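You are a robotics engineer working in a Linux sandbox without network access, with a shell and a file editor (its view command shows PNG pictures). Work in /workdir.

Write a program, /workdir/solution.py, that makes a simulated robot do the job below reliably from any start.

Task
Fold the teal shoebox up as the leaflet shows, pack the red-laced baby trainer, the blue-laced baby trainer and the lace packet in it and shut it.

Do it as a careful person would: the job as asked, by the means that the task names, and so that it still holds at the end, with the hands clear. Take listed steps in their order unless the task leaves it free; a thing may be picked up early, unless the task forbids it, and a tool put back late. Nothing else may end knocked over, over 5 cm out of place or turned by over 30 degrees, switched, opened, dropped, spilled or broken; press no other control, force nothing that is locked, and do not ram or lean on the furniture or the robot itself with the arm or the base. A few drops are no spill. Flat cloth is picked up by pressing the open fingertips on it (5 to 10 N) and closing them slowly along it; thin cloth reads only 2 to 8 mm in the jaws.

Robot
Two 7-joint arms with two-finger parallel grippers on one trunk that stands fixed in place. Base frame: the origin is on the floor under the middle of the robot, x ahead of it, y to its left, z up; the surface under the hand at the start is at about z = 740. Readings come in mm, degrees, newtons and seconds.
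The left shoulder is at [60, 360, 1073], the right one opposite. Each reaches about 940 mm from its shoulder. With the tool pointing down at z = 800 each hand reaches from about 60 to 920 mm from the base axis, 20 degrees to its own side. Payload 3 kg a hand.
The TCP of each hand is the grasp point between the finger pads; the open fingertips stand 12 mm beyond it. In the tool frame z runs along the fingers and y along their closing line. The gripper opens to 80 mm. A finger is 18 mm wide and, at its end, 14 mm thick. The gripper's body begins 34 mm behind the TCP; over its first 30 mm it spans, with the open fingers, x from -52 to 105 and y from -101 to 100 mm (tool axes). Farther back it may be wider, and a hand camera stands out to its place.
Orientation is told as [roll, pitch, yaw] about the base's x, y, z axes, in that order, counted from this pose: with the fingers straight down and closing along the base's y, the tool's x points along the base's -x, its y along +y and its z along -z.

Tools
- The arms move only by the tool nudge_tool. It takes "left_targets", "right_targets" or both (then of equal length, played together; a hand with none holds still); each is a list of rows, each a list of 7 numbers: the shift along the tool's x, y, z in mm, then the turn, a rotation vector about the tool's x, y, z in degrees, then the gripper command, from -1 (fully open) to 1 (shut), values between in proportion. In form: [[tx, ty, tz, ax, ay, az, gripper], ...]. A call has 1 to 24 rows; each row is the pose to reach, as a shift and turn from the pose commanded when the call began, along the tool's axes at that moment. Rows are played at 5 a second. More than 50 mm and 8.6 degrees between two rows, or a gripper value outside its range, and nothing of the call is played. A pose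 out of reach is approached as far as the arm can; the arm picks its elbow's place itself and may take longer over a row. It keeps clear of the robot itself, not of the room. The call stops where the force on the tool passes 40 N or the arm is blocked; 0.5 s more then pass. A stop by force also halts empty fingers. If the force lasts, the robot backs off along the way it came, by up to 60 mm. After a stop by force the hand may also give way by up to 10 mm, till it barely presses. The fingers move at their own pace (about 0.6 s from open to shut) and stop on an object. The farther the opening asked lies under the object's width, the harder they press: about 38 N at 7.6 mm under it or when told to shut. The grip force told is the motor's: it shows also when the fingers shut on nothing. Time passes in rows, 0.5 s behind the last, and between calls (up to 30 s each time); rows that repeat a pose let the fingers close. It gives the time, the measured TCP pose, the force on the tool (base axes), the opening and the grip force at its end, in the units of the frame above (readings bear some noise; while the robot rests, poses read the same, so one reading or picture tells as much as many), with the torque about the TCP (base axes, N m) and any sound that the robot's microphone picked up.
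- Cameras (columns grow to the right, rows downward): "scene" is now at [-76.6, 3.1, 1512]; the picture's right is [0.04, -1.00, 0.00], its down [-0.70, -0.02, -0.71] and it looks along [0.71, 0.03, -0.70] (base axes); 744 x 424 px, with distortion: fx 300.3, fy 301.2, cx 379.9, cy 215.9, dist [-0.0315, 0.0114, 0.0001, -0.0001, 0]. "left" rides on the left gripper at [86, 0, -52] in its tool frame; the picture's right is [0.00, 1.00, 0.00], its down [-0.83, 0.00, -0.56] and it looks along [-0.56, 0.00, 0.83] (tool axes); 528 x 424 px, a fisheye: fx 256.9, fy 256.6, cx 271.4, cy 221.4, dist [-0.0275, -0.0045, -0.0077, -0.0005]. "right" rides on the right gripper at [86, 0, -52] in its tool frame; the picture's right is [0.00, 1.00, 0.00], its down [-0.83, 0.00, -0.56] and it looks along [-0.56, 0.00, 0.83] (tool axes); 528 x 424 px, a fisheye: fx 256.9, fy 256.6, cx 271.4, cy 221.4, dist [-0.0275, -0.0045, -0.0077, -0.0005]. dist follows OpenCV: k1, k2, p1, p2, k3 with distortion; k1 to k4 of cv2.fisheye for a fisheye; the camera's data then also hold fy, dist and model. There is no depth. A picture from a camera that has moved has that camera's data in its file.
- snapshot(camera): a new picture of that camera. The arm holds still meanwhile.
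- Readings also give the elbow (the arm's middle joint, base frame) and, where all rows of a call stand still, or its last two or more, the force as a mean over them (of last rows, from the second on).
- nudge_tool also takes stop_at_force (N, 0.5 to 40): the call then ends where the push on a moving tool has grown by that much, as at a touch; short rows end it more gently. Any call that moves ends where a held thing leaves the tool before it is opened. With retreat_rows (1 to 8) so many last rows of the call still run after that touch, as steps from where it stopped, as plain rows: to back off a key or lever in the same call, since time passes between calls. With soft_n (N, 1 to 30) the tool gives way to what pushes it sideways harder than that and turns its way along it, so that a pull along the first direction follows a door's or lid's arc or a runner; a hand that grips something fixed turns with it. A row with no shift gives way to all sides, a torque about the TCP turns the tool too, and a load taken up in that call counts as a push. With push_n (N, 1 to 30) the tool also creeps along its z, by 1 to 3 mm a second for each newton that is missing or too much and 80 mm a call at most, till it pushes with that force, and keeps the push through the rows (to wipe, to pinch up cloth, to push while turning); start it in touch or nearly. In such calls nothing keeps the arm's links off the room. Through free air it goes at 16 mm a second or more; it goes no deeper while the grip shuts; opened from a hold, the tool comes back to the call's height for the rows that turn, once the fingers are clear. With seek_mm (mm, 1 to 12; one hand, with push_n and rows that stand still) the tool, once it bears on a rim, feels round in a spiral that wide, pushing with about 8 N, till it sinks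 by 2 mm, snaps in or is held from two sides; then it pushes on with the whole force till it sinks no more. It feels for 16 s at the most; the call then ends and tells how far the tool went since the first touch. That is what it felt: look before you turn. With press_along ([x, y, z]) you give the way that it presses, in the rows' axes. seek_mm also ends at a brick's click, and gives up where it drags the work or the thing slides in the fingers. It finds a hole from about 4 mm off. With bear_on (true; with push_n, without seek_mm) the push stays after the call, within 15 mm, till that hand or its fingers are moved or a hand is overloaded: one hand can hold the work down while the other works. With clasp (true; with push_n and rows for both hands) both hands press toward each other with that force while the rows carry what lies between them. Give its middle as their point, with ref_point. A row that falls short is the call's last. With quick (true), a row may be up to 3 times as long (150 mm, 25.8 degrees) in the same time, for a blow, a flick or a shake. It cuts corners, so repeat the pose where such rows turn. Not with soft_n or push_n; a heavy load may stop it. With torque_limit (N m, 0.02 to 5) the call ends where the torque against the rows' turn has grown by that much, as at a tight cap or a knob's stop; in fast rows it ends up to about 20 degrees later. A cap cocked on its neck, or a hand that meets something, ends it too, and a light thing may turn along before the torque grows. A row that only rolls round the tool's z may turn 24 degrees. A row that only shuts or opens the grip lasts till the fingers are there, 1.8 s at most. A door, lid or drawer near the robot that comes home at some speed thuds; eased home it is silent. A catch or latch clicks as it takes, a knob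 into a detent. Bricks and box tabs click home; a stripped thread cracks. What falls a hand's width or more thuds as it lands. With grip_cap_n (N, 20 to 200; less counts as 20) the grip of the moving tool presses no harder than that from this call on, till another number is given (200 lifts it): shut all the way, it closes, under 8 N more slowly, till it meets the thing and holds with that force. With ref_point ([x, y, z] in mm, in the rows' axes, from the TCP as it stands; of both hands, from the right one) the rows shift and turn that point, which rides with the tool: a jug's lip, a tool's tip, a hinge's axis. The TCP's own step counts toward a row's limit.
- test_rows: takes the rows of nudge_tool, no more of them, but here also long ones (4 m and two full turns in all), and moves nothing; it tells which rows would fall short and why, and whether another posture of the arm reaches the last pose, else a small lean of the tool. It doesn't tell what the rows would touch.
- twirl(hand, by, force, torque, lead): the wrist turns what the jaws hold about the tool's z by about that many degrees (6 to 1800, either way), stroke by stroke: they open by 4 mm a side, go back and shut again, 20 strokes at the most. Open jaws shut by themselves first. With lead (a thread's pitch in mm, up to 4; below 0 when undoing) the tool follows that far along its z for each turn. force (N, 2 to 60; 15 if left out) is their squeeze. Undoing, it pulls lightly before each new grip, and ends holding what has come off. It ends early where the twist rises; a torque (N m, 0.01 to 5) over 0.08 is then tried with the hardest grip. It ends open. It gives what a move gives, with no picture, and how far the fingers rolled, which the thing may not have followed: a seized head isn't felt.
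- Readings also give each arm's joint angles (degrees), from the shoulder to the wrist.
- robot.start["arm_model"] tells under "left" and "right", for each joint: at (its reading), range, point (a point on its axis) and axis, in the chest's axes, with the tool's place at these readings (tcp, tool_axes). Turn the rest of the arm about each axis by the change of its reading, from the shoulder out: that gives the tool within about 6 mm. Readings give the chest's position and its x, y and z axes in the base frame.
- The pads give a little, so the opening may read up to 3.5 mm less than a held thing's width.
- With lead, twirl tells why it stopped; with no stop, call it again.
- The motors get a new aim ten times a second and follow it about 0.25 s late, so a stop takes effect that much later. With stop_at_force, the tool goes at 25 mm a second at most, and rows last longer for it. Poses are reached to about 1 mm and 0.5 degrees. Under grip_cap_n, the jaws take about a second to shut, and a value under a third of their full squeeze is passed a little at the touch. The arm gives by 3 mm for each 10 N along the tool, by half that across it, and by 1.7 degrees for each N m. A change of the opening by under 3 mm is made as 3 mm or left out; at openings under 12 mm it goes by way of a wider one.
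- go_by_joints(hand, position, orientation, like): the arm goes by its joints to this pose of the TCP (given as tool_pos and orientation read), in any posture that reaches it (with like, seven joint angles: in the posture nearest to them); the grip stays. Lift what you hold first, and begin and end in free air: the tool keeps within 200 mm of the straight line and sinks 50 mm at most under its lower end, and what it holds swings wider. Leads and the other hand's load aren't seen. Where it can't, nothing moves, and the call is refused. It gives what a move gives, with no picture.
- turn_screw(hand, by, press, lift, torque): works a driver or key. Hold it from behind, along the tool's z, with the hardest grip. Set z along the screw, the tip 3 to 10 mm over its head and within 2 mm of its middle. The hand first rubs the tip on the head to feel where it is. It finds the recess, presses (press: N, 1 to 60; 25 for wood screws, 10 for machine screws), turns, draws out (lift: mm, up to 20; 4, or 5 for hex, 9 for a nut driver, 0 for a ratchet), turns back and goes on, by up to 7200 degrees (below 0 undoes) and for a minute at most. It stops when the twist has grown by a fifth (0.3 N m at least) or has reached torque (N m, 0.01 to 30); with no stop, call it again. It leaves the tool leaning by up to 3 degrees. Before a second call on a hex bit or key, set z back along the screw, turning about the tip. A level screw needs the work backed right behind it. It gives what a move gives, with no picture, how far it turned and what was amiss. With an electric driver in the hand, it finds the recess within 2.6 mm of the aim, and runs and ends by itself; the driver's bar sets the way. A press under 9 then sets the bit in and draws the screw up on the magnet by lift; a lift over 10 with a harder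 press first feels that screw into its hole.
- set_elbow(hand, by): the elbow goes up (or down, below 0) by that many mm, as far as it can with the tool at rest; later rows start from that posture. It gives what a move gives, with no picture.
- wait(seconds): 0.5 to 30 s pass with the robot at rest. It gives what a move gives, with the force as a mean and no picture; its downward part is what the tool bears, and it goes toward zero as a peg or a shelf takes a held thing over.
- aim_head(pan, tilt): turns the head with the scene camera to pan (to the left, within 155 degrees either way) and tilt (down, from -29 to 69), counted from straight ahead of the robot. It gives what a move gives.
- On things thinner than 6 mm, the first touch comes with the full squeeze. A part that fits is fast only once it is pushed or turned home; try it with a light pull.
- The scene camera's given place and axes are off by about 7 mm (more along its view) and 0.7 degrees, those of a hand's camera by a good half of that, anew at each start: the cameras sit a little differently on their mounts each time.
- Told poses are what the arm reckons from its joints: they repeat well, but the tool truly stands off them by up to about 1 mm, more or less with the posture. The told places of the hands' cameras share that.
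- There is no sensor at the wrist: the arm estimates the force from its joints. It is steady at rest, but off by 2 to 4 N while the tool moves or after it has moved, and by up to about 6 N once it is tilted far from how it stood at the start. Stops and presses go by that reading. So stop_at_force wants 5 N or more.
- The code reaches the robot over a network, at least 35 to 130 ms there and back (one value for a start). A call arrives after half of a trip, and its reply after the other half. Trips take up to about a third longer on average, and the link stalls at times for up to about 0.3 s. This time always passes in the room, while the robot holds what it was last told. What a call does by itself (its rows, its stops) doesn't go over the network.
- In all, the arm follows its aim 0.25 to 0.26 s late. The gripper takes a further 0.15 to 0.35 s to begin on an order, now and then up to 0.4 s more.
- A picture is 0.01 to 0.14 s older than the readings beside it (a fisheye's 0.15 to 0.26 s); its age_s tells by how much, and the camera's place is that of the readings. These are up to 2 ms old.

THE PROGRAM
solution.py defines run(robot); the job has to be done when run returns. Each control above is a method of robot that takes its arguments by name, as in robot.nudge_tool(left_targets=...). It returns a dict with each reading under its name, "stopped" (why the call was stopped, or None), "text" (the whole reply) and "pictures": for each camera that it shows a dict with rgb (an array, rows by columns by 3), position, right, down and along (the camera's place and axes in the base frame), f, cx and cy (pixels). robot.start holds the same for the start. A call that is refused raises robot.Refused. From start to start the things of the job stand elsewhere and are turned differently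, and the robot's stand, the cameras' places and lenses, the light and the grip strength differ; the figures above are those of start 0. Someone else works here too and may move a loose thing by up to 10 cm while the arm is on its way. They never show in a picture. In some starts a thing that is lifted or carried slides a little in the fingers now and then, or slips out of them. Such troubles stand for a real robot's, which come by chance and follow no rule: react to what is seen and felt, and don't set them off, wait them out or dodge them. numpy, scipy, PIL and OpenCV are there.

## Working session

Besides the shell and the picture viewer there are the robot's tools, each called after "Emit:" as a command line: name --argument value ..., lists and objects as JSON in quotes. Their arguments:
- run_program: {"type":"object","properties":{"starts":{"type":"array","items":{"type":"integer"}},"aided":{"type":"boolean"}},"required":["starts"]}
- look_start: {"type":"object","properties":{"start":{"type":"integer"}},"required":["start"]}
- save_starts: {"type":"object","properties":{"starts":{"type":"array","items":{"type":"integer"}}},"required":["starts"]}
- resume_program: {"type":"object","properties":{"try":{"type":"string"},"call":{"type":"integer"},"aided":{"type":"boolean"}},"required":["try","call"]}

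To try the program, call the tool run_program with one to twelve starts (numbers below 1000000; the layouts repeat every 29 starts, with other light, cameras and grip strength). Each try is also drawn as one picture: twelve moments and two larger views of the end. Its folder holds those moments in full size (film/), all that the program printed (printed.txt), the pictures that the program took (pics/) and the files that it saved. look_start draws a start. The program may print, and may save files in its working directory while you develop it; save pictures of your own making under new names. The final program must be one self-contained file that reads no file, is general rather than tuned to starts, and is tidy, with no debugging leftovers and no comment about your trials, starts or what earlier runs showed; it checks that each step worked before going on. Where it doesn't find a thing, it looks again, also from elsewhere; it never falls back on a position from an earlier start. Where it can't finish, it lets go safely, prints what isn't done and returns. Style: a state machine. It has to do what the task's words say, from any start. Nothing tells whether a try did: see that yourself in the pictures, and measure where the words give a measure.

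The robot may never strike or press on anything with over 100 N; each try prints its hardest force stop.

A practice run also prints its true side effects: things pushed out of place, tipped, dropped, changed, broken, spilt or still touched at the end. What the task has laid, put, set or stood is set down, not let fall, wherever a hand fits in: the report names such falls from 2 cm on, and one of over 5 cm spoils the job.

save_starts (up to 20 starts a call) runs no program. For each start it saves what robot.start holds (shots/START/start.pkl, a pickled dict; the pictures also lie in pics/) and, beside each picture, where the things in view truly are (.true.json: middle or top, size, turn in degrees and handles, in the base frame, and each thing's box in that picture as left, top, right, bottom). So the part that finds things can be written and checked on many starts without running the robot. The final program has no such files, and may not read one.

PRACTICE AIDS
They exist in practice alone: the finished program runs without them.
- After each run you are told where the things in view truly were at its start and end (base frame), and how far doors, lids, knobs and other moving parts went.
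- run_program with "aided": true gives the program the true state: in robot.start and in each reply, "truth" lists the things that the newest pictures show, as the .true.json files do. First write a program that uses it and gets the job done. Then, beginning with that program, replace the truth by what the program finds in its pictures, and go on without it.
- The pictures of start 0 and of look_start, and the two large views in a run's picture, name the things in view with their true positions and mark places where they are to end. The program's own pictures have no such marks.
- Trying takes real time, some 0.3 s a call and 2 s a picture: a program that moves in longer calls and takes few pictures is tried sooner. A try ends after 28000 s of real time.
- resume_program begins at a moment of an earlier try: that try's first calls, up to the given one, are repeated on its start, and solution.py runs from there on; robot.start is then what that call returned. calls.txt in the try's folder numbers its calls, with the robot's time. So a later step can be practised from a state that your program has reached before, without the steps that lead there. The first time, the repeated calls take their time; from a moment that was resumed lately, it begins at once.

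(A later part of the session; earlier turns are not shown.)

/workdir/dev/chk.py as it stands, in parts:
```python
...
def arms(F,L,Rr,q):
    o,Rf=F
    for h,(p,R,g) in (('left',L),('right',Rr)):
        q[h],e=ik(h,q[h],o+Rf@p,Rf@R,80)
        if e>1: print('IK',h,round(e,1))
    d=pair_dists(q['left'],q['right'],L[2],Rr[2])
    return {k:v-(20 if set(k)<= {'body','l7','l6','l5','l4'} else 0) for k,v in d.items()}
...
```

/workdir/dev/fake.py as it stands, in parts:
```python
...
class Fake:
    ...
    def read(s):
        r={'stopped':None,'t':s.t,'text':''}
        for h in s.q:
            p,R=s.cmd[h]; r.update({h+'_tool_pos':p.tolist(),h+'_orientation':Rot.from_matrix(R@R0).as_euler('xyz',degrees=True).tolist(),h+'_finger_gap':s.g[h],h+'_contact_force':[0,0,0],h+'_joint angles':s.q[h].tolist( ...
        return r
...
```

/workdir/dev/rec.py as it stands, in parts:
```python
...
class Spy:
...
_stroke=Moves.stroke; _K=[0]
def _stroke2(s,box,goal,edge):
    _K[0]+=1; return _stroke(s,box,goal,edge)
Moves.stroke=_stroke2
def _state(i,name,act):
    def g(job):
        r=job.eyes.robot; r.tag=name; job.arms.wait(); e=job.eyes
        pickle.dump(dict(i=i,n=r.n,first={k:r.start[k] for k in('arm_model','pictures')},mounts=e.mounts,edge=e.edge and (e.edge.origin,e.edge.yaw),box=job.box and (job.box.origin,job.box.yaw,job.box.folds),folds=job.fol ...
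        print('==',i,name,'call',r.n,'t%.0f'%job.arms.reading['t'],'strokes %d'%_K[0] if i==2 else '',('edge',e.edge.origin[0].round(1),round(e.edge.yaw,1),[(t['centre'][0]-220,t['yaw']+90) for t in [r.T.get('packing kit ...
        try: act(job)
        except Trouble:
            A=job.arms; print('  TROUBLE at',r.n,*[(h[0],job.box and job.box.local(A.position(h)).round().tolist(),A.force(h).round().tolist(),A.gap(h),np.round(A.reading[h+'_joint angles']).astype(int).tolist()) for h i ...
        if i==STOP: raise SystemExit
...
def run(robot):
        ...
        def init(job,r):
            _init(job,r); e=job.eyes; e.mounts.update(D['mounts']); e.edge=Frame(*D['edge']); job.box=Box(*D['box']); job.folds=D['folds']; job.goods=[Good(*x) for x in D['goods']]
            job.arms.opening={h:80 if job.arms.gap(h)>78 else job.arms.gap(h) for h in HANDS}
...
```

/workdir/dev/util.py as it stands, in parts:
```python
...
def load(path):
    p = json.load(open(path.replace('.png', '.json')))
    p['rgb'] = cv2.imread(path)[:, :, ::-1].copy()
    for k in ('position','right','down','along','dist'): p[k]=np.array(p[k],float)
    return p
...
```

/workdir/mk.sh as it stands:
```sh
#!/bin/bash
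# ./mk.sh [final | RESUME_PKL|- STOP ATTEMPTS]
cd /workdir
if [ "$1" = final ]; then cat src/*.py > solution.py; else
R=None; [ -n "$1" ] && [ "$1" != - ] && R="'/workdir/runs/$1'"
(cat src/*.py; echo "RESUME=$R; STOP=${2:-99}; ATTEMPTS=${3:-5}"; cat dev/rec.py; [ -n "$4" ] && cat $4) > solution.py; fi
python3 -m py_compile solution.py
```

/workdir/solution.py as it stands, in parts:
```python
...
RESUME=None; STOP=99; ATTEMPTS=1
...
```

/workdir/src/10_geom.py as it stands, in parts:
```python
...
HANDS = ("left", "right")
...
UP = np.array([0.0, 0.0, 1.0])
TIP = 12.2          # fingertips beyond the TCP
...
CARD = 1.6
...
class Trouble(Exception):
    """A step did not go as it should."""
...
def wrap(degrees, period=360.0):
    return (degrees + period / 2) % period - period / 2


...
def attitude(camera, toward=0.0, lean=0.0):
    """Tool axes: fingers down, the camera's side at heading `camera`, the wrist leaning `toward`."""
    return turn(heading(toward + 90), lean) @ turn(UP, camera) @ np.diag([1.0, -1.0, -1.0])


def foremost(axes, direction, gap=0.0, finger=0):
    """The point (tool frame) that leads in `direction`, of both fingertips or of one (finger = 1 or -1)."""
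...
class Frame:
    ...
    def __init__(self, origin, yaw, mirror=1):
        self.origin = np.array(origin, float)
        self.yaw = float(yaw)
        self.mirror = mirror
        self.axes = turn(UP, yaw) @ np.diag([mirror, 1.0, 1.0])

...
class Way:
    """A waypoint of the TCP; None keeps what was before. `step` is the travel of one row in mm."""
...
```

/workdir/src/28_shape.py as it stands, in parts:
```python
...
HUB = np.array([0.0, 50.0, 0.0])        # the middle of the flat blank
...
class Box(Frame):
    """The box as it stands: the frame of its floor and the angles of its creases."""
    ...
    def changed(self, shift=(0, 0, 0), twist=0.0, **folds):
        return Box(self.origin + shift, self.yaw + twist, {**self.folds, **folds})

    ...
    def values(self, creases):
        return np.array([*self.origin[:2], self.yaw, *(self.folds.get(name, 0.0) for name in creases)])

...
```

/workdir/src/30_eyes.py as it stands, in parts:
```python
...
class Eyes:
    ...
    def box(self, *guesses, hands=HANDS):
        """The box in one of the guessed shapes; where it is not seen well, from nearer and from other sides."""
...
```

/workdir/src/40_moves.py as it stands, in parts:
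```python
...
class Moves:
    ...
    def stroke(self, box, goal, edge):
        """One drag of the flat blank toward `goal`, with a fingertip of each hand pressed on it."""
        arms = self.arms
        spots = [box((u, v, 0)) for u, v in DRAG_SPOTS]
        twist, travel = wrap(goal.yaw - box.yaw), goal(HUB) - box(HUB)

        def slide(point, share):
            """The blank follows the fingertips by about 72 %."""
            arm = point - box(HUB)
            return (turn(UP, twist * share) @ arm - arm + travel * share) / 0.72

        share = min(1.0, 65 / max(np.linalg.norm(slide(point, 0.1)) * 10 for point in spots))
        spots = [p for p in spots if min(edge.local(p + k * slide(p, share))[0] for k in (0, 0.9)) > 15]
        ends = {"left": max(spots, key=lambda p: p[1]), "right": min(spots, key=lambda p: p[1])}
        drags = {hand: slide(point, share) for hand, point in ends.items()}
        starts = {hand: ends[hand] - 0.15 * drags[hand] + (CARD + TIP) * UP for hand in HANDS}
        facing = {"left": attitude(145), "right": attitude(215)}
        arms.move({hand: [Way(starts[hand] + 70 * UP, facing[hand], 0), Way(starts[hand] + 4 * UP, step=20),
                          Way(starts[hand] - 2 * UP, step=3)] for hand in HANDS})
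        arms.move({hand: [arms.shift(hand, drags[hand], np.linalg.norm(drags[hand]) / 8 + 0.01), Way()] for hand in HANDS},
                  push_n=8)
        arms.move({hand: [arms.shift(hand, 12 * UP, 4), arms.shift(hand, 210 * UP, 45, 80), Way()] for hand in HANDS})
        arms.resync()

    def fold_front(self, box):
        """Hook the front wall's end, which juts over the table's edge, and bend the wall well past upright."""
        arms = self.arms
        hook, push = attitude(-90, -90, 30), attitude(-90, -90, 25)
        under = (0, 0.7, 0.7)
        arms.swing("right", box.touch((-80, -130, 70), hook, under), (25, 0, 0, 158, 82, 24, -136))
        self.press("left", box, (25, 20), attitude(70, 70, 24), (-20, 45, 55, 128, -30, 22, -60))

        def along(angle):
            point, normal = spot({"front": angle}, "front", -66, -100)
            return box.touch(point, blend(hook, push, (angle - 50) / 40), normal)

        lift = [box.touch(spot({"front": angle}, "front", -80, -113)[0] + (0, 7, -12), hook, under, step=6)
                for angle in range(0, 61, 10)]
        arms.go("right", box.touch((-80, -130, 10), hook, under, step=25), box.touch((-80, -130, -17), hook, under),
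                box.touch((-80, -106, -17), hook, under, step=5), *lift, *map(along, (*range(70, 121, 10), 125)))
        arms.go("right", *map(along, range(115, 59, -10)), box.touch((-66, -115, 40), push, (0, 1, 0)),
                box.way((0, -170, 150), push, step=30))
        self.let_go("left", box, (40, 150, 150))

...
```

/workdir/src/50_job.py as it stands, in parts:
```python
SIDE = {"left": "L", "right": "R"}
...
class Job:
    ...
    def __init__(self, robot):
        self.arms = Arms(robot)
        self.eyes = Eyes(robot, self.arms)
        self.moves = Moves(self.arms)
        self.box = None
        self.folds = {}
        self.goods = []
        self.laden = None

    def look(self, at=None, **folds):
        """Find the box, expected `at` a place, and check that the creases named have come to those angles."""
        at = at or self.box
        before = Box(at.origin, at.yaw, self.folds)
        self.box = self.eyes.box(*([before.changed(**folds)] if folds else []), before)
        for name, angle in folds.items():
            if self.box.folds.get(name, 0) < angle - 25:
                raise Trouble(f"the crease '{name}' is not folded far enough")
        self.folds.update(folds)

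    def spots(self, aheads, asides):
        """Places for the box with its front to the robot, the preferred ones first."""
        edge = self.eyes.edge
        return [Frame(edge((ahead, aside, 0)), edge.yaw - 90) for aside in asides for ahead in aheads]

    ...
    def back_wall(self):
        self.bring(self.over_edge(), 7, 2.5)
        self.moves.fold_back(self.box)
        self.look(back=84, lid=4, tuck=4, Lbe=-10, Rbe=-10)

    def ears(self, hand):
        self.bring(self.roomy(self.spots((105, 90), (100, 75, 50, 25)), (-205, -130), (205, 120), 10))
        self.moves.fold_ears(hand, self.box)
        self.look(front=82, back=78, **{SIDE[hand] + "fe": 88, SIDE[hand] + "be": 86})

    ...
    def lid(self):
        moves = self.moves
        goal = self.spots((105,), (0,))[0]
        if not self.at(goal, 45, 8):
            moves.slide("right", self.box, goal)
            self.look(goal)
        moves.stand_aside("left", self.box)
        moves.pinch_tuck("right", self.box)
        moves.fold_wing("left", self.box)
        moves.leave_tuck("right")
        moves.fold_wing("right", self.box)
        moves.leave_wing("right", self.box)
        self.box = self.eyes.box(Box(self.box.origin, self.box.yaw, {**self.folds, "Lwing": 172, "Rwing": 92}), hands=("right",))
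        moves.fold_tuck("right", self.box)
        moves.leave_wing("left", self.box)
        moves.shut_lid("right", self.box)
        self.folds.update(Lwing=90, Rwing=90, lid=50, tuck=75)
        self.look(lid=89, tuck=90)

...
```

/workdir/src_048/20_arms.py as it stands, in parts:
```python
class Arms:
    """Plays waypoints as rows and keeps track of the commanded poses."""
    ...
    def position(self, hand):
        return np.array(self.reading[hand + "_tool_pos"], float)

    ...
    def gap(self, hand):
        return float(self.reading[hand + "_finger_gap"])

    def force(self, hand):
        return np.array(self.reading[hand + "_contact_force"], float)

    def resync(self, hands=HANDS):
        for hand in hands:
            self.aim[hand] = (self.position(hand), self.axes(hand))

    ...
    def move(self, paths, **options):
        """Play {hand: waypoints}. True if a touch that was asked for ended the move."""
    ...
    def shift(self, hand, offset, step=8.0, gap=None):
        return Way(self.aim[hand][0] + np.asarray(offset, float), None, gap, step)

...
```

```bash
cd /workdir && python3 - <<'E'
import re
p='src/40_moves.py'; s=open(p).read()
s=s.replace("""        arms.move({hand: [arms.shift(hand, drags[hand], np.linalg.norm(drags[hand]) / 8 + 0.01), Way()] for hand in HANDS},
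                  push_n=8)
""","""        rows = np.ceil(max(map(np.linalg.norm, drags.values())) / 5)
        arms.move({hand: [arms.shift(hand, drags[hand], np.linalg.norm(drags[hand]) / rows + 0.01), Way()] for hand in HANDS},
                  stop_at_force=24)
""")
s=s.replace("Way(starts[hand] - 2 * UP, step=3)]","Way(starts[hand] - 1.5 * UP, step=3)]")
open(p,'w').write(s)
p='src/10_geom.py'; s=open(p).read()
s=s.replace("self.yaw = float(yaw)","self.yaw = wrap(float(yaw))")
open(p,'w').write(s)
p='dev/rec.py'; s=open(p).read()
s=s.replace("""    _K[0]+=1; return _stroke(s,box,goal,edge)""","""    _K[0]+=1; _L.append((box(HUB)[:2].round().astype(int).tolist(),round(box.yaw))); return _stroke(s,box,goal,edge)""")
s=s.replace("_K=[0]","_K=[0]; _L=[]").replace("'strokes %d'%_K[0] if i==2","'strokes %d %s'%(_K[0],_L) if i==2")
open(p,'w').write(s)
E
grep -n "yaw" src/28_shape.py src/29_goods.py | head -30; ./mk.sh 050_start5/state_34.pkl 99 1
```

```text
src/28_shape.py:22:    def __init__(self, origin, yaw, folds=None):
src/28_shape.py:23:        super().__init__((origin[0], origin[1], BOARD), yaw)
src/28_shape.py:27:        return Box(self.origin + shift, self.yaw + twist, {**self.folds, **folds})
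src/28_shape.py:33:        return np.array([*self.origin[:2], self.yaw, *(self.folds.get(name, 0.0) for name in creases)])
src/29_goods.py:18:    def __init__(self, name, origin, yaw, roll=0):
src/29_goods.py:19:        super().__init__((origin[0], origin[1], BOARD), yaw)
src/29_goods.py:41:        start = np.array([*self.origin[:2], self.yaw])
src/29_goods.py:69:        yaw = np.degrees(np.arctan2(long[1], long[0])) - 90
src/29_goods.py:70:        tries = [Good(self.name, spread.mean(0), yaw + twist, roll).fitted(view, self)
```

Emit:
resume_program --try "050_start5" --call 34 --aided true

```text
start 5: the program ran to its end; ended at 64 s after 11 calls; force stops 1, the hardest at 40 N; side effects: none; picture: runs/051_start5/film.png
truly, at the start (base frame, mm): teal shoebox middle [535.0, 25.0, 747.0], turned -90.0 degrees; red-laced baby trainer middle [647.0, 289.0, 766.0], turned 143.0 degrees; teal shoebox inside top [539.0, 25.0, 748.0], turned -90.0 degrees; blue-laced baby trainer middle [664.0, -202.0, 766.0], turned 73.0 degrees; lace packet middle [514.0, -222.0, 755.0], turned -84.0 degrees; teal shoebox right inner wall middle [535.0, -151.0, 747.0], turned to -0.0 degrees (shut 90.0, open 0.0); teal shoebox left back ear middle [618.0, 133.0, 747.0], turned to 0.0 degrees (shut 90.0, open 0.0); teal shoebox left inner wall middle [535.0, 201.0, 747.0], turned to -0.0 degrees (shut 90.0, open 0.0); teal shoebox left wall top middle [535.0, 170.0, 747.0], turned to -0.0 degrees (shut 90.0, open 0.0); teal shoebox right wall top middle [535.0, -120.0, 747.0], turned to -0.0 degrees (shut 90.0, open 0.0); teal shoebox left lid wing middle [705.0, 124.0, 747.0], turned to 0.0 degrees (shut 90.0, open 0.0); teal shoebox left outer wall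 middle [535.0, 139.0, 747.0], turned to 0.0 degrees (shut 90.0, open 0.0); teal shoebox right outer wall middle [535.0, -89.0, 747.0], turned to 0.0 degrees (shut 90.0, open 0.0); teal shoebox right front ear middle [452.0, -83.0, 747.0], turned to -0.0 degrees (shut 90.0, open 0.0); teal shoebox right back ear middle [618.0, -83.0, 747.0], turned to 0.0 degrees (shut 90.0, open 0.0); teal shoebox back wall middle [620.0, 25.0, 747.0], turned to -0.0 degrees (shut 90.0, open 0.0)
truly, at the end (base frame, mm): teal shoebox middle [479.0, 25.0, 747.0], turned -89.0 degrees; red-laced baby trainer middle [647.0, 289.0, 766.0], turned 143.0 degrees; teal shoebox inside top [483.0, 25.0, 748.0], turned -89.0 degrees; blue-laced baby trainer middle [664.0, -202.0, 766.0], turned 73.0 degrees; lace packet middle [514.0, -222.0, 755.0], turned -84.0 degrees; teal shoebox right inner wall middle [484.0, -151.0, 747.0], turned to 0.0 degrees (shut 90.0, open 0.0); teal shoebox left inner wall middle [475.0, 201.0, 747.0], turned to 0.1 degrees (shut 90.0, open 0.0); teal shoebox right wall top middle [483.0, -120.0, 747.0], turned to -0.0 degrees (shut 90.0, open 0.0); teal shoebox left wall top middle [476.0, 170.0, 747.0], turned to -0.1 degrees (shut 90.0, open 0.0); teal shoebox right outer wall middle [482.0, -89.0, 747.0], turned to -0.0 degrees (shut 90.0, open 0.0); teal shoebox left outer wall middle [476.0, 140.0, 747.0], turned to -0.0 degrees (shut 90.0, open 0.0); teal shoebox left back ear middle [560.0, 135.0, 747.0], turned to 0.0 degrees (shut 90.0, open 0.0); teal shoebox right back ear middle [565.0, -81.0, 747.0], turned to 0.0 degrees (shut 90.0, open 0.0); teal shoebox right front ear middle [399.0, -85.0, 747.0], turned to 0.0 degrees (shut 90.0, open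 0.0); teal shoebox left front ear middle [394.0, 131.0, 747.0], turned to 0.0 degrees (shut 90.0, open 0.0); teal shoebox left lid wing middle [646.0, 128.0, 747.0], turned to 0.0 degrees (shut 90.0, open 0.0)
truly, parts that move: teal shoebox right inner wall turns from 90 (shut) to 0 (open) degrees: -0 at the start, -0 to 0.1 on the way, 0 at the end; teal shoebox left back ear turns from 90 (shut) to 0 (open) degrees: 0 at the start, 0 to 0 on the way, 0 at the end; teal shoebox left inner wall turns from 90 (shut) to 0 (open) degrees: -0 at the start, -0 to 0.1 on the way, 0.1 at the end; teal shoebox left wall top turns from 90 (shut) to 0 (open) degrees: -0 at the start, -0.1 to -0 on the way, -0.1 at the end; teal shoebox right wall top turns from 90 (shut) to 0 (open) degrees: -0 at the start, -0.1 to -0 on the way, -0 at the end; teal shoebox left lid wing turns from 90 (shut) to 0 (open) degrees: 0 at the start, 0 to 0 on the way, 0 at the end; teal shoebox left outer wall turns from 90 (shut) to 0 (open) degrees: 0 at the start, 0 to 0 on the way, -0 at the end; teal shoebox right outer wall turns from 90 (shut) to 0 (open) degrees: 0 at the start, 0 to 0 on the way, -0 at the end
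== 1 raise the front wall call 35 t42  ('edge', np.float64(391.6), -0.0, [], [[1.0, -2.0, -1.3, 0.2, -0.1, 0.2], [-1.6, -0.4, 12.1, 0.0, -0.3, -0.3]])
   TEXT 41 stopped in row 10 (left hand): the force on the tool passed its limit at 40 N (the readings are from after the
  TROUBLE at 41 ('l', [-177.0, 7.0, 14.0], [0.0, 0.0, 0.0], 10.0, [24, 24, -2, 144, 4, 12, -18]) ('r', [175.0, 7.0, 14.0], [1.0, 0.0, 2.0], 0.0, [30, 27, -3, 139, 5, 15, -13])
Trying to raise the front wall: the arm was stopped: stopped in row 10 (left hand): the force on the tool passed its limit at 40 N (the readings are from after the stop); the commanded pose is now the measured one.
Not done: raise the front wall; raise the back wall; fold the left ears in; fold the right ears in; roll and lock the right wall; roll and lock the left wall; pack the red-laced trainer; pack the blue-laced trainer; make room between the trainers; pack the lace packet; fold the wings in and shut the lid.
```

```bash
cd /workdir && cat > dev/x1.py <<'E'
def run(robot):
    D=pickle.load(open(RESUME,'rb')); spy=Spy(robot,D['first'],40); A=Arms(spy); A.opening={h:80 for h in HANDS}
    box=Box((479,25),-89); facing={"left": attitude(145), "right": attitude(215)}
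    P={'left':box((-176,9,0))+(CARD+TIP)*UP,'right':box((176,9,0))+(CARD+TIP)*UP}
    def show(tag):
        print(tag,*[(h[0],round(A.position(h)[2]-P[h][2],1),A.force(h).round().tolist(),A.gap(h),round(A.reading[h+'_joint angles'][5])) for h in HANDS])
    def mv(f,**k):
        try: A.move({h:f(h) for h in HANDS},**k)
        except Trouble as e: pass
    for kind in 'ffffgggg':
        if kind=='f': mv(lambda h:[Way(P[h]+70*UP,facing[h],0),Way(P[h]+4*UP,step=20),Way(P[h]-1.5*UP,step=3)])
        else:
            mv(lambda h:[Way(P[h]+70*UP,facing[h],0),Way(P[h]+10*UP,step=20),Way()]); show('  above')
            mv(lambda h:[Way(P[h]-1.5*UP,step=3)])
        show(kind)
        mv(lambda h:[A.shift(h,12*UP,4),A.shift(h,210*UP,45,80),Way()]); A.resync()
    mv(lambda h:[Way(P[h]+70*UP,facing[h],0),Way(P[h]+10*UP,step=20),Way()])
    for z in (4,2,1,0,-1,-2,-3):
        mv(lambda h:[Way(P[h]+z*UP,step=3)]); show(z)
    mv(lambda h:[A.shift(h,12*UP,4),A.shift(h,210*UP,45,80),Way()])
E
./mk.sh 050_start5/state_34.pkl 99 1 dev/x1.py
```

```text
(no output)
```

Emit:
resume_program --try "051_start5" --call 40

```text
start 5: the program ran to its end; ended at 106 s after 29 calls; force stops 0; side effects: none; picture: runs/052_start5/film.png
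truly, at the start (base frame, mm): teal shoebox middle [535.0, 25.0, 747.0], turned -90.0 degrees; red-laced baby trainer middle [647.0, 289.0, 766.0], turned 143.0 degrees; teal shoebox inside top [539.0, 25.0, 748.0], turned -90.0 degrees; blue-laced baby trainer middle [664.0, -202.0, 766.0], turned 73.0 degrees; lace packet middle [514.0, -222.0, 755.0], turned -84.0 degrees; teal shoebox right inner wall middle [535.0, -151.0, 747.0], turned to -0.0 degrees (shut 90.0, open 0.0); teal shoebox left back ear middle [618.0, 133.0, 747.0], turned to 0.0 degrees (shut 90.0, open 0.0); teal shoebox left inner wall middle [535.0, 201.0, 747.0], turned to -0.0 degrees (shut 90.0, open 0.0); teal shoebox left wall top middle [535.0, 170.0, 747.0], turned to -0.0 degrees (shut 90.0, open 0.0); teal shoebox right wall top middle [535.0, -120.0, 747.0], turned to -0.0 degrees (shut 90.0, open 0.0); teal shoebox left lid wing middle [705.0, 124.0, 747.0], turned to 0.0 degrees (shut 90.0, open 0.0); teal shoebox left outer wall middle [535.0, 139.0, 747.0], turned to 0.0 degrees (shut 90.0, open 0.0); teal shoebox right outer wall middle [535.0, -89.0, 747.0], turned to 0.0 degrees (shut 90.0, open 0.0); teal shoebox right front ear middle [452.0, -83.0, 747.0], turned to -0.0 degrees (shut 90.0, open 0.0); teal shoebox right back ear middle [618.0, -83.0, 747.0], turned to 0.0 degrees (shut 90.0, open 0.0); teal shoebox back wall middle [620.0, 25.0, 747.0], turned to -0.0 degrees (shut 90.0, open 0.0)
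truly, at the end (base frame, mm): teal shoebox middle [480.0, 25.0, 747.0], turned -89.0 degrees; red-laced baby trainer middle [647.0, 289.0, 766.0], turned 143.0 degrees; teal shoebox inside top [484.0, 26.0, 748.0], turned -89.0 degrees; blue-laced baby trainer middle [664.0, -202.0, 766.0], turned 73.0 degrees; lace packet middle [514.0, -222.0, 755.0], turned -84.0 degrees; teal shoebox right inner wall middle [484.0, -150.0, 747.0], turned to 0.1 degrees (shut 90.0, open 0.0); teal shoebox left inner wall middle [475.0, 201.0, 747.0], turned to 0.1 degrees (shut 90.0, open 0.0); teal shoebox right wall top middle [483.0, -120.0, 747.0], turned to -0.1 degrees (shut 90.0, open 0.0); teal shoebox left wall top middle [476.0, 171.0, 747.0], turned to -0.1 degrees (shut 90.0, open 0.0); teal shoebox right outer wall middle [482.0, -89.0, 747.0], turned to -0.0 degrees (shut 90.0, open 0.0); teal shoebox left outer wall middle [477.0, 140.0, 747.0], turned to -0.0 degrees (shut 90.0, open 0.0); teal shoebox left back ear middle [560.0, 135.0, 747.0], turned to 0.0 degrees (shut 90.0, open 0.0); teal shoebox right back ear middle [565.0, -80.0, 747.0], turned to 0.0 degrees (shut 90.0, open 0.0); teal shoebox right front ear middle [399.0, -84.0, 747.0], turned to 0.0 degrees (shut 90.0, open 0.0); teal shoebox left front ear middle [394.0, 131.0, 747.0], turned to 0.0 degrees (shut 90.0, open 0.0); teal shoebox left lid wing middle [647.0, 128.0, 747.0], turned to 0.0 degrees (shut 90.0, open 0.0)
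truly, parts that move: teal shoebox right inner wall turns from 90 (shut) to 0 (open) degrees: -0 at the start, -0 to 0.1 on the way, 0.1 at the end; teal shoebox left back ear turns from 90 (shut) to 0 (open) degrees: 0 at the start, 0 to 0 on the way, 0 at the end; teal shoebox left inner wall turns from 90 (shut) to 0 (open) degrees: -0 at the start, -0 to 0.2 on the way, 0.1 at the end; teal shoebox left wall top turns from 90 (shut) to 0 (open) degrees: -0 at the start, -0.1 to -0 on the way, -0.1 at the end; teal shoebox right wall top turns from 90 (shut) to 0 (open) degrees: -0 at the start, -0.1 to -0 on the way, -0.1 at the end; teal shoebox left lid wing turns from 90 (shut) to 0 (open) degrees: 0 at the start, 0 to 0 on the way, 0 at the end; teal shoebox left outer wall turns from 90 (shut) to 0 (open) degrees: 0 at the start, 0 to 0 on the way, -0 at the end; teal shoebox right outer wall turns from 90 (shut) to 0 (open) degrees: 0 at the start, 0 to 0 on the way, -0 at the end
f ('l', np.float64(0.3), [-0.0, 2.0, 4.0], 0.0, 12) ('r', np.float64(0.3), [-1.0, -1.0, 6.0], 0.0, 15)
f ('l', np.float64(0.4), [-2.0, 2.0, 8.0], 0.0, 12) ('r', np.float64(0.3), [-1.0, -0.0, 5.0], 0.0, 14)
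f ('l', np.float64(0.4), [1.0, 0.0, 3.0], 0.0, 12) ('r', np.float64(0.4), [-2.0, -1.0, 7.0], 0.0, 15)
f ('l', np.float64(0.6), [0.0, 2.0, 5.0], 0.0, 12) ('r', np.float64(0.5), [0.0, 1.0, 5.0], 0.0, 14)
  above ('l', np.float64(10.1), [0.0, -0.0, 1.0], 0.0, 13) ('r', np.float64(9.7), [0.0, -1.0, -0.0], 0.0, 16)
g ('l', np.float64(0.3), [-0.0, -2.0, 5.0], 0.0, 12) ('r', np.float64(0.3), [-1.0, -1.0, 4.0], 0.0, 15)
  above ('l', np.float64(9.7), [0.0, -0.0, 2.0], 0.0, 13) ('r', np.float64(10.5), [-1.0, -0.0, 0.0], 0.0, 16)
g ('l', np.float64(0.4), [-2.0, 0.0, 7.0], 0.0, 12) ('r', np.float64(0.2), [-2.0, -2.0, 5.0], 0.0, 15)
  above ('l', np.float64(9.7), [-1.0, -0.0, 1.0], 0.0, 13) ('r', np.float64(9.7), [1.0, 0.0, -0.0], 0.0, 16)
g ('l', np.float64(0.4), [-2.0, 1.0, 6.0], 0.0, 12) ('r', np.float64(0.3), [1.0, -0.0, 3.0], 0.0, 15)
  above ('l', np.float64(9.2), [1.0, -0.0, -0.0], 0.0, 13) ('r', np.float64(9.3), [1.0, -0.0, -0.0], 0.0, 16)
g ('l', np.float64(0.4), [-1.0, 1.0, 6.0], 0.0, 12) ('r', np.float64(0.2), [-0.0, -1.0, 4.0], 0.0, 14)
4 ('l', np.float64(4.2), [2.0, 2.0, 0.0], 0.0, 12) ('r', np.float64(3.5), [-1.0, -0.0, -0.0], 0.0, 15)
2 ('l', np.float64(2.4), [2.0, 2.0, -0.0], 0.0, 12) ('r', np.float64(2.4), [-1.0, -0.0, -0.0], 0.0, 15)
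1 ('l', np.float64(1.2), [2.0, 1.0, -0.0], 0.0, 12) ('r', np.float64(1.1), [-1.0, -0.0, -0.0], 0.0, 15)
0 ('l', np.float64(0.6), [2.0, 2.0, 0.0], 0.0, 12) ('r', np.float64(0.2), [-1.0, 0.0, 0.0], 0.0, 15)
-1 ('l', np.float64(0.5), [1.0, 2.0, 2.0], 0.0, 12) ('r', np.float64(0.2), [-1.0, -0.0, 2.0], 0.0, 15)
-2 ('l', np.float64(0.5), [1.0, 2.0, 5.0], 0.0, 12) ('r', np.float64(0.2), [-2.0, -1.0, 4.0], 0.0, 15)
-3 ('l', np.float64(0.5), [-0.0, 3.0, 8.0], 0.0, 12) ('r', np.float64(0.1), [-2.0, -1.0, 7.0], 0.0, 14)
```

```bash
cd /workdir && python3 - <<'E'
p='src/40_moves.py'; s=open(p).read()
a=s.index("        starts = {hand: ends[hand] - 0.15"); b=s.index("    def fold_front")
s=s[:a]+'''        facing = {"left": attitude(145, -35, 4), "right": attitude(215, 35, 4)}
        starts = {hand: ends[hand] - 0.15 * drags[hand] + CARD * UP - facing[hand] @ foremost(facing[hand], -UP)
                  for hand in HANDS}
        rows = np.ceil(max(map(np.linalg.norm, drags.values())) / 7)
        try:
            arms.move({hand: [Way(starts[hand] + 70 * UP, facing[hand], 0), Way(starts[hand] + 6 * UP, step=20),
                              Way(starts[hand] - 2.5 * UP, step=3)] for hand in HANDS})
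            arms.move({hand: [arms.shift(hand, drags[hand], np.linalg.norm(drags[hand]) / rows + 0.01), Way()]
                       for hand in HANDS})
        except Trouble as trouble:
            print(f"A stroke ends early: {trouble}.")
        arms.move({hand: [arms.shift(hand, 12 * UP, 4), arms.shift(hand, 210 * UP, 45, 80), Way()] for hand in HANDS})
        arms.resync()

'''+s[b:]
open(p,'w').write(s)
E
./mk.sh 050_start5/state_34.pkl 99 1
```

```text
(no output)
```

Emit:
resume_program --try "050_start5" --call 34 --aided true

```text
start 5: the program ran to its end; ended at 286 s after 135 calls; force stops 0; side effects: none; picture: runs/053_start5/film.png
truly, at the start (base frame, mm): teal shoebox middle [535.0, 25.0, 747.0], turned -90.0 degrees; red-laced baby trainer middle [647.0, 289.0, 766.0], turned 143.0 degrees; teal shoebox inside top [539.0, 25.0, 748.0], turned -90.0 degrees; blue-laced baby trainer middle [664.0, -202.0, 766.0], turned 73.0 degrees; lace packet middle [514.0, -222.0, 755.0], turned -84.0 degrees; teal shoebox right inner wall middle [535.0, -151.0, 747.0], turned to -0.0 degrees (shut 90.0, open 0.0); teal shoebox left back ear middle [618.0, 133.0, 747.0], turned to 0.0 degrees (shut 90.0, open 0.0); teal shoebox left inner wall middle [535.0, 201.0, 747.0], turned to -0.0 degrees (shut 90.0, open 0.0); teal shoebox left wall top middle [535.0, 170.0, 747.0], turned to -0.0 degrees (shut 90.0, open 0.0); teal shoebox right wall top middle [535.0, -120.0, 747.0], turned to -0.0 degrees (shut 90.0, open 0.0); teal shoebox left lid wing middle [705.0, 124.0, 747.0], turned to 0.0 degrees (shut 90.0, open 0.0); teal shoebox left outer wall middle [535.0, 139.0, 747.0], turned to 0.0 degrees (shut 90.0, open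 0.0); teal shoebox right outer wall middle [535.0, -89.0, 747.0], turned to 0.0 degrees (shut 90.0, open 0.0); teal shoebox right front ear middle [452.0, -83.0, 747.0], turned to -0.0 degrees (shut 90.0, open 0.0); teal shoebox right back ear middle [618.0, -83.0, 747.0], turned to 0.0 degrees (shut 90.0, open 0.0); teal shoebox back wall middle [620.0, 25.0, 747.0], turned to -0.0 degrees (shut 90.0, open 0.0)
truly, at the end (base frame, mm): teal shoebox middle [476.0, 27.0, 747.0], turned -89.0 degrees; red-laced baby trainer middle [648.0, 290.0, 766.0], turned 143.0 degrees; teal shoebox inside top [480.0, 27.0, 748.0], turned -89.0 degrees; blue-laced baby trainer middle [664.0, -202.0, 766.0], turned 73.0 degrees; lace packet middle [514.0, -222.0, 755.0], turned -84.0 degrees; teal shoebox left lid wing middle [581.0, 127.0, 849.0], turned to 0.0 degrees (shut 90.0, open 0.0); teal shoebox right lid wing middle [583.0, -71.0, 850.0], turned to 0.0 degrees (shut 90.0, open 0.0); teal shoebox tuck flap middle [614.0, 29.0, 921.0], turned to 4.3 degrees (shut 90.0, open 0.0); teal shoebox lid middle [582.0, 28.0, 848.0], turned to 1.9 degrees (shut 90.0, open 0.0); teal shoebox left back ear middle [522.0, 114.0, 782.0], turned to 83.2 degrees (shut 90.0, open 0.0); teal shoebox left front ear middle [425.0, 109.0, 783.0], turned to 90.7 degrees (shut 90.0, open 0.0); teal shoebox right front ear middle [407.0, -82.0, 770.0], turned to 0.5 degrees (shut 90.0, open 0.0); teal shoebox right back ear middle [549.0, -80.0, 770.0], turned to -9.4 degrees (shut 90.0, open 0.0); teal shoebox left wall top middle [475.0, 172.0, 747.0], turned to -0.0 degrees (shut 90.0, open 0.0); teal shoebox right wall top middle [478.0, -119.0, 747.0], turned to 0.3 degrees (shut 90.0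, open 0.0); teal shoebox left outer wall middle [475.0, 141.0, 747.0], turned to 0.5 degrees (shut 90.0, open 0.0)
truly, parts that move: teal shoebox right inner wall turns from 90 (shut) to 0 (open) degrees: -0 at the start, -0 to 0.8 on the way, 0.3 at the end; teal shoebox left back ear turns from 90 (shut) to 0 (open) degrees: 0 at the start, -28.8 to 163 on the way, 83.2 at the end; teal shoebox left inner wall turns from 90 (shut) to 0 (open) degrees: -0 at the start, -0 to 0.1 on the way, 0 at the end; teal shoebox left wall top turns from 90 (shut) to 0 (open) degrees: -0 at the start, -0 to -0 on the way, -0 at the end; teal shoebox right wall top turns from 90 (shut) to 0 (open) degrees: -0 at the start, -0.1 to 0.5 on the way, 0.3 at the end; teal shoebox left lid wing turns from 90 (shut) to 0 (open) degrees: 0 at the start, 0 to 0 on the way, 0 at the end; teal shoebox left outer wall turns from 90 (shut) to 0 (open) degrees: 0 at the start, -2 to 0.5 on the way, 0.5 at the end; teal shoebox right outer wall turns from 90 (shut) to 0 (open) degrees: 0 at the start, -1.7 to 1.2 on the way, -0.8 at the end
== 1 raise the front wall call 35 t42  ('edge', np.float64(391.6), -0.0, [], [[1.0, -2.0, -1.3, 0.2, -0.1, 0.2], [-1.6, -0.4, 12.1, 0.0, -0.3, -0.3]])
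  box 91 [422. -30.] -0.1 ('err', [-0.5, 0.7], -0.1) m0.013 
  box 108 [422. -30.] -0.1 ('err', [-0.5, 1.2], -0.1) m0.014 front=63/63
== 2 raise the back wall call 109 t167 strokes 10 [([585, 25], -90), ([523, 25], -90), ([491, 25], -89), ([493, 27], -74), ([493, 29], -60), ([499, 29], -45), ([512, 27], -34), ([501, 27], -16), ([492, 23], -1), ([433, 20], 0)] 
  box 134 [424. -33.] 0.9 ('err', [-0.2, -0.2], -0.1) m0.019 front=62/60 back=84/84 lid=1/2 tuck=4/4 Lbe=-13/-12 Rbe=-12/-12
== 3 fold the left ears in call 135 t218  
  box 147 [478.  26.] -89.9 ('err', [-0.2, 0.4], 0.1) m0.016 front=64 back=80 lid=1/2 tuck=6/4 Lbe=-11/-11 Rbe=-11/-12
  box 169 [476.  28.] -89.3 ('err', [0.2, 0.8], -0.3) m0.056 front=57 back=62 lid=7/2 tuck=4/4 Lbe=89/83 Rbe=-8/-9 Lfe=95/91
  TROUBLE at 169 ('l', [-139.0, 3.0, 264.0], [-0.0, 1.0, 0.0], 80.0, [24, -10, 1, 140, 0, 50, -65]) ('r', [141.0, -1.0, 265.0], [-0.0, 0.0, 1.0], 80.0, [24, -6, 6, 136, 1, 51, -60])
Trying to fold the left ears in: the crease 'front' is not folded far enough.
Not done: fold the left ears in; fold the right ears in; roll and lock the right wall; roll and lock the left wall; pack the red-laced trainer; pack the blue-laced trainer; make room between the trainers; pack the lace packet; fold the wings in and shut the lid.
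```

```bash
cd /workdir && python3 - <<'E'
p='src/50_job.py'; s=open(p).read()
a=s.index("    def look(self"); b=s.index("    def spots(")
s=s[:a]+'''    def look(self, at=None, likely=(), **folds):
        """Find the box, expected `at` a place and with `likely` angles, and check that the creases named are folded so."""
        at = at or self.box
        before = Box(at.origin, at.yaw, self.box.folds)
        self.box = self.eyes.box(*([before.changed(**dict(likely), **folds)] if folds else []), before)
        for name, angle in folds.items():
            if self.box.folds.get(name, 0) < angle - 25:
                raise Trouble(f"the crease '{name}' is not folded far enough")

'''+s[b:]
s=s.replace("        self.folds = {}\n","")
s=s.replace("self.look(back=84, lid=4, tuck=4, Lbe=-10, Rbe=-10)","self.look(likely=dict(lid=2, tuck=4, Lbe=-12, Rbe=-12), back=84)")
s=s.replace('''self.look(front=82, back=78, **{SIDE''','''self.look(likely=dict(front=60, back=65), **{SIDE''')
s=s.replace('''Box(self.box.origin, self.box.yaw, {**self.folds, "Lwing": 172, "Rwing": 92})''','''self.box.changed(Lwing=172, Rwing=92)''')
s=s.replace('''        self.folds.update(Lwing=90, Rwing=90, lid=50, tuck=75)
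''','''        self.box = self.box.changed(Lwing=90, Rwing=90, lid=50, tuck=75)
''')
open(p,'w').write(s)
p='dev/rec.py'; s=open(p).read()
s=s.replace("folds=job.folds,","").replace("job.folds=D['folds']; ","")
open(p,'w').write(s)
E
grep -n "\.folds" src/50_job.py; ./mk.sh 053_start5/state_135.pkl 99 1
```

```text
22:        before = Box(at.origin, at.yaw, self.box.folds)
25:            if self.box.folds.get(name, 0) < angle - 25:
110:        if self.box.folds["back"] < 86 and hand == "right":
```

Emit:
resume_program --try "053_start5" --call 135 --aided true

```text
start 5: the program ran to its end; ended at 432 s after 101 calls; force stops 0; side effects: none; picture: runs/054_start5/film.png
truly, at the start (base frame, mm): teal shoebox middle [535.0, 25.0, 747.0], turned -90.0 degrees; red-laced baby trainer middle [647.0, 289.0, 766.0], turned 143.0 degrees; teal shoebox inside top [539.0, 25.0, 748.0], turned -90.0 degrees; blue-laced baby trainer middle [664.0, -202.0, 766.0], turned 73.0 degrees; lace packet middle [514.0, -222.0, 755.0], turned -84.0 degrees; teal shoebox right inner wall middle [535.0, -151.0, 747.0], turned to -0.0 degrees (shut 90.0, open 0.0); teal shoebox left back ear middle [618.0, 133.0, 747.0], turned to 0.0 degrees (shut 90.0, open 0.0); teal shoebox left inner wall middle [535.0, 201.0, 747.0], turned to -0.0 degrees (shut 90.0, open 0.0); teal shoebox left wall top middle [535.0, 170.0, 747.0], turned to -0.0 degrees (shut 90.0, open 0.0); teal shoebox right wall top middle [535.0, -120.0, 747.0], turned to -0.0 degrees (shut 90.0, open 0.0); teal shoebox left lid wing middle [705.0, 124.0, 747.0], turned to 0.0 degrees (shut 90.0, open 0.0); teal shoebox left outer wall middle [535.0, 139.0, 747.0], turned to 0.0 degrees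 (shut 90.0, open 0.0); teal shoebox right outer wall middle [535.0, -89.0, 747.0], turned to 0.0 degrees (shut 90.0, open 0.0); teal shoebox right front ear middle [452.0, -83.0, 747.0], turned to -0.0 degrees (shut 90.0, open 0.0); teal shoebox right back ear middle [618.0, -83.0, 747.0], turned to 0.0 degrees (shut 90.0, open 0.0); teal shoebox back wall middle [620.0, 25.0, 747.0], turned to -0.0 degrees (shut 90.0, open 0.0)
truly, at the end (base frame, mm): teal shoebox middle [509.0, 98.0, 747.0], turned -94.0 degrees; red-laced baby trainer middle [648.0, 290.0, 766.0], turned 143.0 degrees; teal shoebox inside top [513.0, 98.0, 748.0], turned -94.0 degrees; blue-laced baby trainer middle [664.0, -202.0, 766.0], turned 73.0 degrees; lace packet middle [515.0, -222.0, 755.0], turned -84.0 degrees; teal shoebox tuck flap middle [581.0, 94.0, 938.0], turned to 4.3 degrees (shut 90.0, open 0.0); teal shoebox left lid wing middle [583.0, 193.0, 860.0], turned to 0.0 degrees (shut 90.0, open 0.0); teal shoebox left front ear middle [468.0, 185.0, 782.0], turned to 90.1 degrees (shut 90.0, open 0.0); teal shoebox lid middle [576.0, 94.0, 858.0], turned to 2.6 degrees (shut 90.0, open 0.0); teal shoebox left back ear middle [550.0, 182.0, 777.0], turned to 82.7 degrees (shut 90.0, open 0.0); teal shoebox right lid wing middle [569.0, -5.0, 860.0], turned to 1.5 degrees (shut 90.0, open 0.0); teal shoebox front wall middle [440.0, 103.0, 772.0], turned to 63.2 degrees (shut 90.0, open 0.0); teal shoebox left wall top middle [519.0, 243.0, 748.0], turned to 0.4 degrees (shut 90.0, open 0.0); teal shoebox left outer wall middle [517.0, 213.0, 747.0], turned to 0.5 degrees (shut 90.0, open 0.0); teal shoebox left inner wall middle [521.0, 274.0, 748.0], turned to 0.2 degrees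 (shut 90.0, open 0.0); teal shoebox right wall top middle [500.0, -30.0, 787.0], turned to 49.2 degrees (shut 90.0, open 0.0)
truly, parts that move: teal shoebox right inner wall turns from 90 (shut) to 0 (open) degrees: -0 at the start, -0 to 106.7 on the way, 56.6 at the end; teal shoebox left back ear turns from 90 (shut) to 0 (open) degrees: 0 at the start, -28.8 to 162.6 on the way, 82.7 at the end; teal shoebox left inner wall turns from 90 (shut) to 0 (open) degrees: -0 at the start, -0 to 0.7 on the way, 0.2 at the end; teal shoebox left wall top turns from 90 (shut) to 0 (open) degrees: -0 at the start, -0.1 to 0.4 on the way, 0.4 at the end; teal shoebox right wall top turns from 90 (shut) to 0 (open) degrees: -0 at the start, -0.1 to 92.9 on the way, 49.2 at the end; teal shoebox left lid wing turns from 90 (shut) to 0 (open) degrees: 0 at the start, 0 to 0 on the way, 0 at the end; teal shoebox left outer wall turns from 90 (shut) to 0 (open) degrees: 0 at the start, -2 to 9 on the way, 0.5 at the end; teal shoebox right outer wall turns from 90 (shut) to 0 (open) degrees: 0 at the start, -1.5 to 90.5 on the way, 43 at the end
== 3 fold the left ears in call 136 t219  
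  box 148 [482.  27.] -89.7 ('err', [-0.7, 0.3], 0.3) m0.025 front=64 back=80 lid=1/2 tuck=6/4 Lbe=-10/-11 Rbe=-10/-11
  box 171 [481.  28.] -89.2 ('err', [0.1, 1.2], -0.2) m0.039 front=56 back=63 lid=2/2 tuck=4/4 Lbe=88/83 Rbe=-9/-9 Lfe=94/90
== 4 fold the right ears in call 172 t291  
  box 193 [479.  27.] -89.8 ('err', [-0.5, 1.1], 0.2) m0.040 front=58 back=62 lid=3/2 tuck=3/4 Lbe=88/83 Rbe=89/84 Lfe=94/90 Rfe=93/91
== 5 roll and lock the right wall call 194 t339  
  box 206 [496. 100.] -89.9 ('err', [-0.5, 0.8], 0.1) m0.042 front=64 back=64 lid=3/2 tuck=3/4 Lbe=88/83 Rbe=89/84 Lfe=95/90 Rfe=94/90
  TROUBLE at 232 ('l', [-55.0, -56.0, 42.0], [-2.0, -0.0, -0.0], 1.9, [34, 18, -5, 145, 82, 24, -140]) ('r', [240.0, -40.0, 200.0], [0.0, -0.0, 0.0], 0.0, [41, -5, -12, 145, -2, 39, 0])
Trying to roll and lock the right wall: the tabs have not clicked.
Not done: roll and lock the right wall; roll and lock the left wall; pack the red-laced trainer; pack the blue-laced trainer; make room between the trainers; pack the lace packet; fold the wings in and shut the lid.
```

```bash
cd /workdir && sed -n '/^ *2[0-9][0-9] /p' runs/054_start5/calls.txt | sed -n 7,40p; head -3 runs/054_start5/calls.txt; grep -n -A28 "def lock_side" src_048/*.py | cut -c1-170; grep -n "def tell" -A14 dev/dbg2.py
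```

```text
206 361.6 s snapshot
207 364.0 s go_by_joints
208 365.3 s nudge_tool
209 369.6 s nudge_tool
210 371.7 s go_by_joints
211 373.2 s nudge_tool
212 377.0 s nudge_tool
213 379.6 s nudge_tool
214 382.3 s go_by_joints
215 383.6 s nudge_tool
216 385.2 s nudge_tool
217 388.4 s nudge_tool
218 391.0 s nudge_tool
219 396.5 s nudge_tool
220 400.7 s nudge_tool
221 405.3 s nudge_tool
222 408.0 s nudge_tool
223 410.0 s nudge_tool
224 411.8 s nudge_tool
225 414.0 s nudge_tool
226 416.3 s nudge_tool
227 417.1 s nudge_tool
228 417.9 s nudge_tool
229 418.7 s nudge_tool
230 419.5 s nudge_tool
231 420.3 s nudge_tool
232 422.5 s nudge_tool
233 425.1 s nudge_tool
234 428.1 s nudge_tool
235 430.9 s nudge_tool
236 432.1 s nudge_tool
1 1.1 s wait
2 1.2 s snapshot
3 1.4 s snapshot
src_048/40_job.py:256:    def lock_side(self, hand, box):
src_048/40_job.py-257-        """Squeeze the double wall between the jaws, and press it down, till both tabs have clicked."""
src_048/40_job.py-258-        arms, side, down = self.arms, box.side(hand), attitude(-90)
src_048/40_job.py-259-        arms.clicks = 0
src_048/40_job.py-260-        arms.go(hand, side.way((78, 0, 36), attitude(-90, 0, 4), 18, 2), side.way((81, 0, 29), down, 14, 2), Way())
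src_048/40_job.py-261-        arms.go(hand, side.way((83, 0, 29), down, 0, 2), Way(), Way(), Way())
src_048/40_job.py-262-        self.log('shut',hand)
src_048/40_job.py-263-        if arms.gap(hand) > 9:
src_048/40_job.py-264-            raise Trouble("the inner wall is not down")
src_048/40_job.py-265-        arms.go(hand, Way(gap=24), Way(), side.way((83, 0, 82), down, 24, 15))
src_048/40_job.py-266-        if arms.clicks < 2:
src_048/40_job.py-267-            arms.go(hand, Way(gap=0), Way(), side.way((82, 0, 71), down, 0, 3))
src_048/40_job.py-268-            for force in (9, 14, 19):
src_048/40_job.py-269-                if arms.clicks < 2:
src_048/40_job.py-270-                    self.bear(hand, force)
src_048/40_job.py-271-        arms.go(hand, side.way((83, 0, 90), down, step=10), side.way((220, -40, 160), attitude(-60), step=40))
src_048/40_job.py-272-        if arms.clicks < 2:
src_048/40_job.py-273-            raise Trouble("the tabs have not clicked")
src_048/40_job.py-274-
src_048/40_job.py-275-    def pack(self, hand, thing, box, grip, height, across):
src_048/40_job.py-276-        """Take a thing `grip` mm ahead of its middle and `height` mm over its foot, and set it down in the box."""
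src_048/40_job.py-277-        arms, down = self.arms, attitude(-90)
src_048/40_job.py-278-        beside = box.side(hand).way((265, -30, 110), down, None, 30)
src_048/40_job.py-279-        arms.go(hand, beside)
src_048/40_job.py-280-        arms.go(hand, *arms.turning(hand, thing.way((0, grip, 110), down, 60)))
src_048/40_job.py-281-        arms.go(hand, thing.way((0, grip, 60), down, 60, 25), thing.way((0, grip, height), down, 60, 12))
src_048/40_job.py-282-        arms.go(hand, Way(gap=0), grip_cap_n=20)
src_048/40_job.py-283-        width = arms.gap(hand)
src_048/40_job.py-284-        self.log('grip %.1f'%width)
13:def tell(robot, tag='', cams=('scene',)):
14-    T=truth(robot,cams); b=T.get('teal shoebox')
15-    print('>>',tag, (b['centre'],b['yaw'],b['tilt']) if b else None, ' '.join(f"{short(n)}={t['now']:.0f}" for n,t in sorted(T.items()) if 'now' in t and abs(t['now'])>1.6))
16-    return T
17-def show(A,tag=''):
18-    print(tag,'t',A.reading['t'],*[f"| {h[0]} e{np.round(A.position(h)-A.aim[h][0],1).tolist()} F{A.force(h).round().astype(int).tolist()} g{A.gap(h):.1f}" for h in HANDS])
19-def joints(A):
20-    print('q',*[np.round(A.reading[h+'_joint angles']).astype(int).tolist() for h in HANDS])
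21-def tframe(robot,cams=('right','left','scene')):
22-    for c in cams:
23-        b=truth(robot,(c,)).get('teal shoebox')
24-        if b: return Frame([*b['centre'][:2],746],b['yaw'])
25-def short_state(A):
26-    return 't%.0f '%A.reading['t']+' '.join(f"{h[0]}F{A.force(h).round().astype(int).tolist()}g{A.gap(h):.0f}".replace(' ','') for h in HANDS if np.abs(A.force(h)).max()>4.5 or abs(A.gap(h)-A.opening[h])>1)
```

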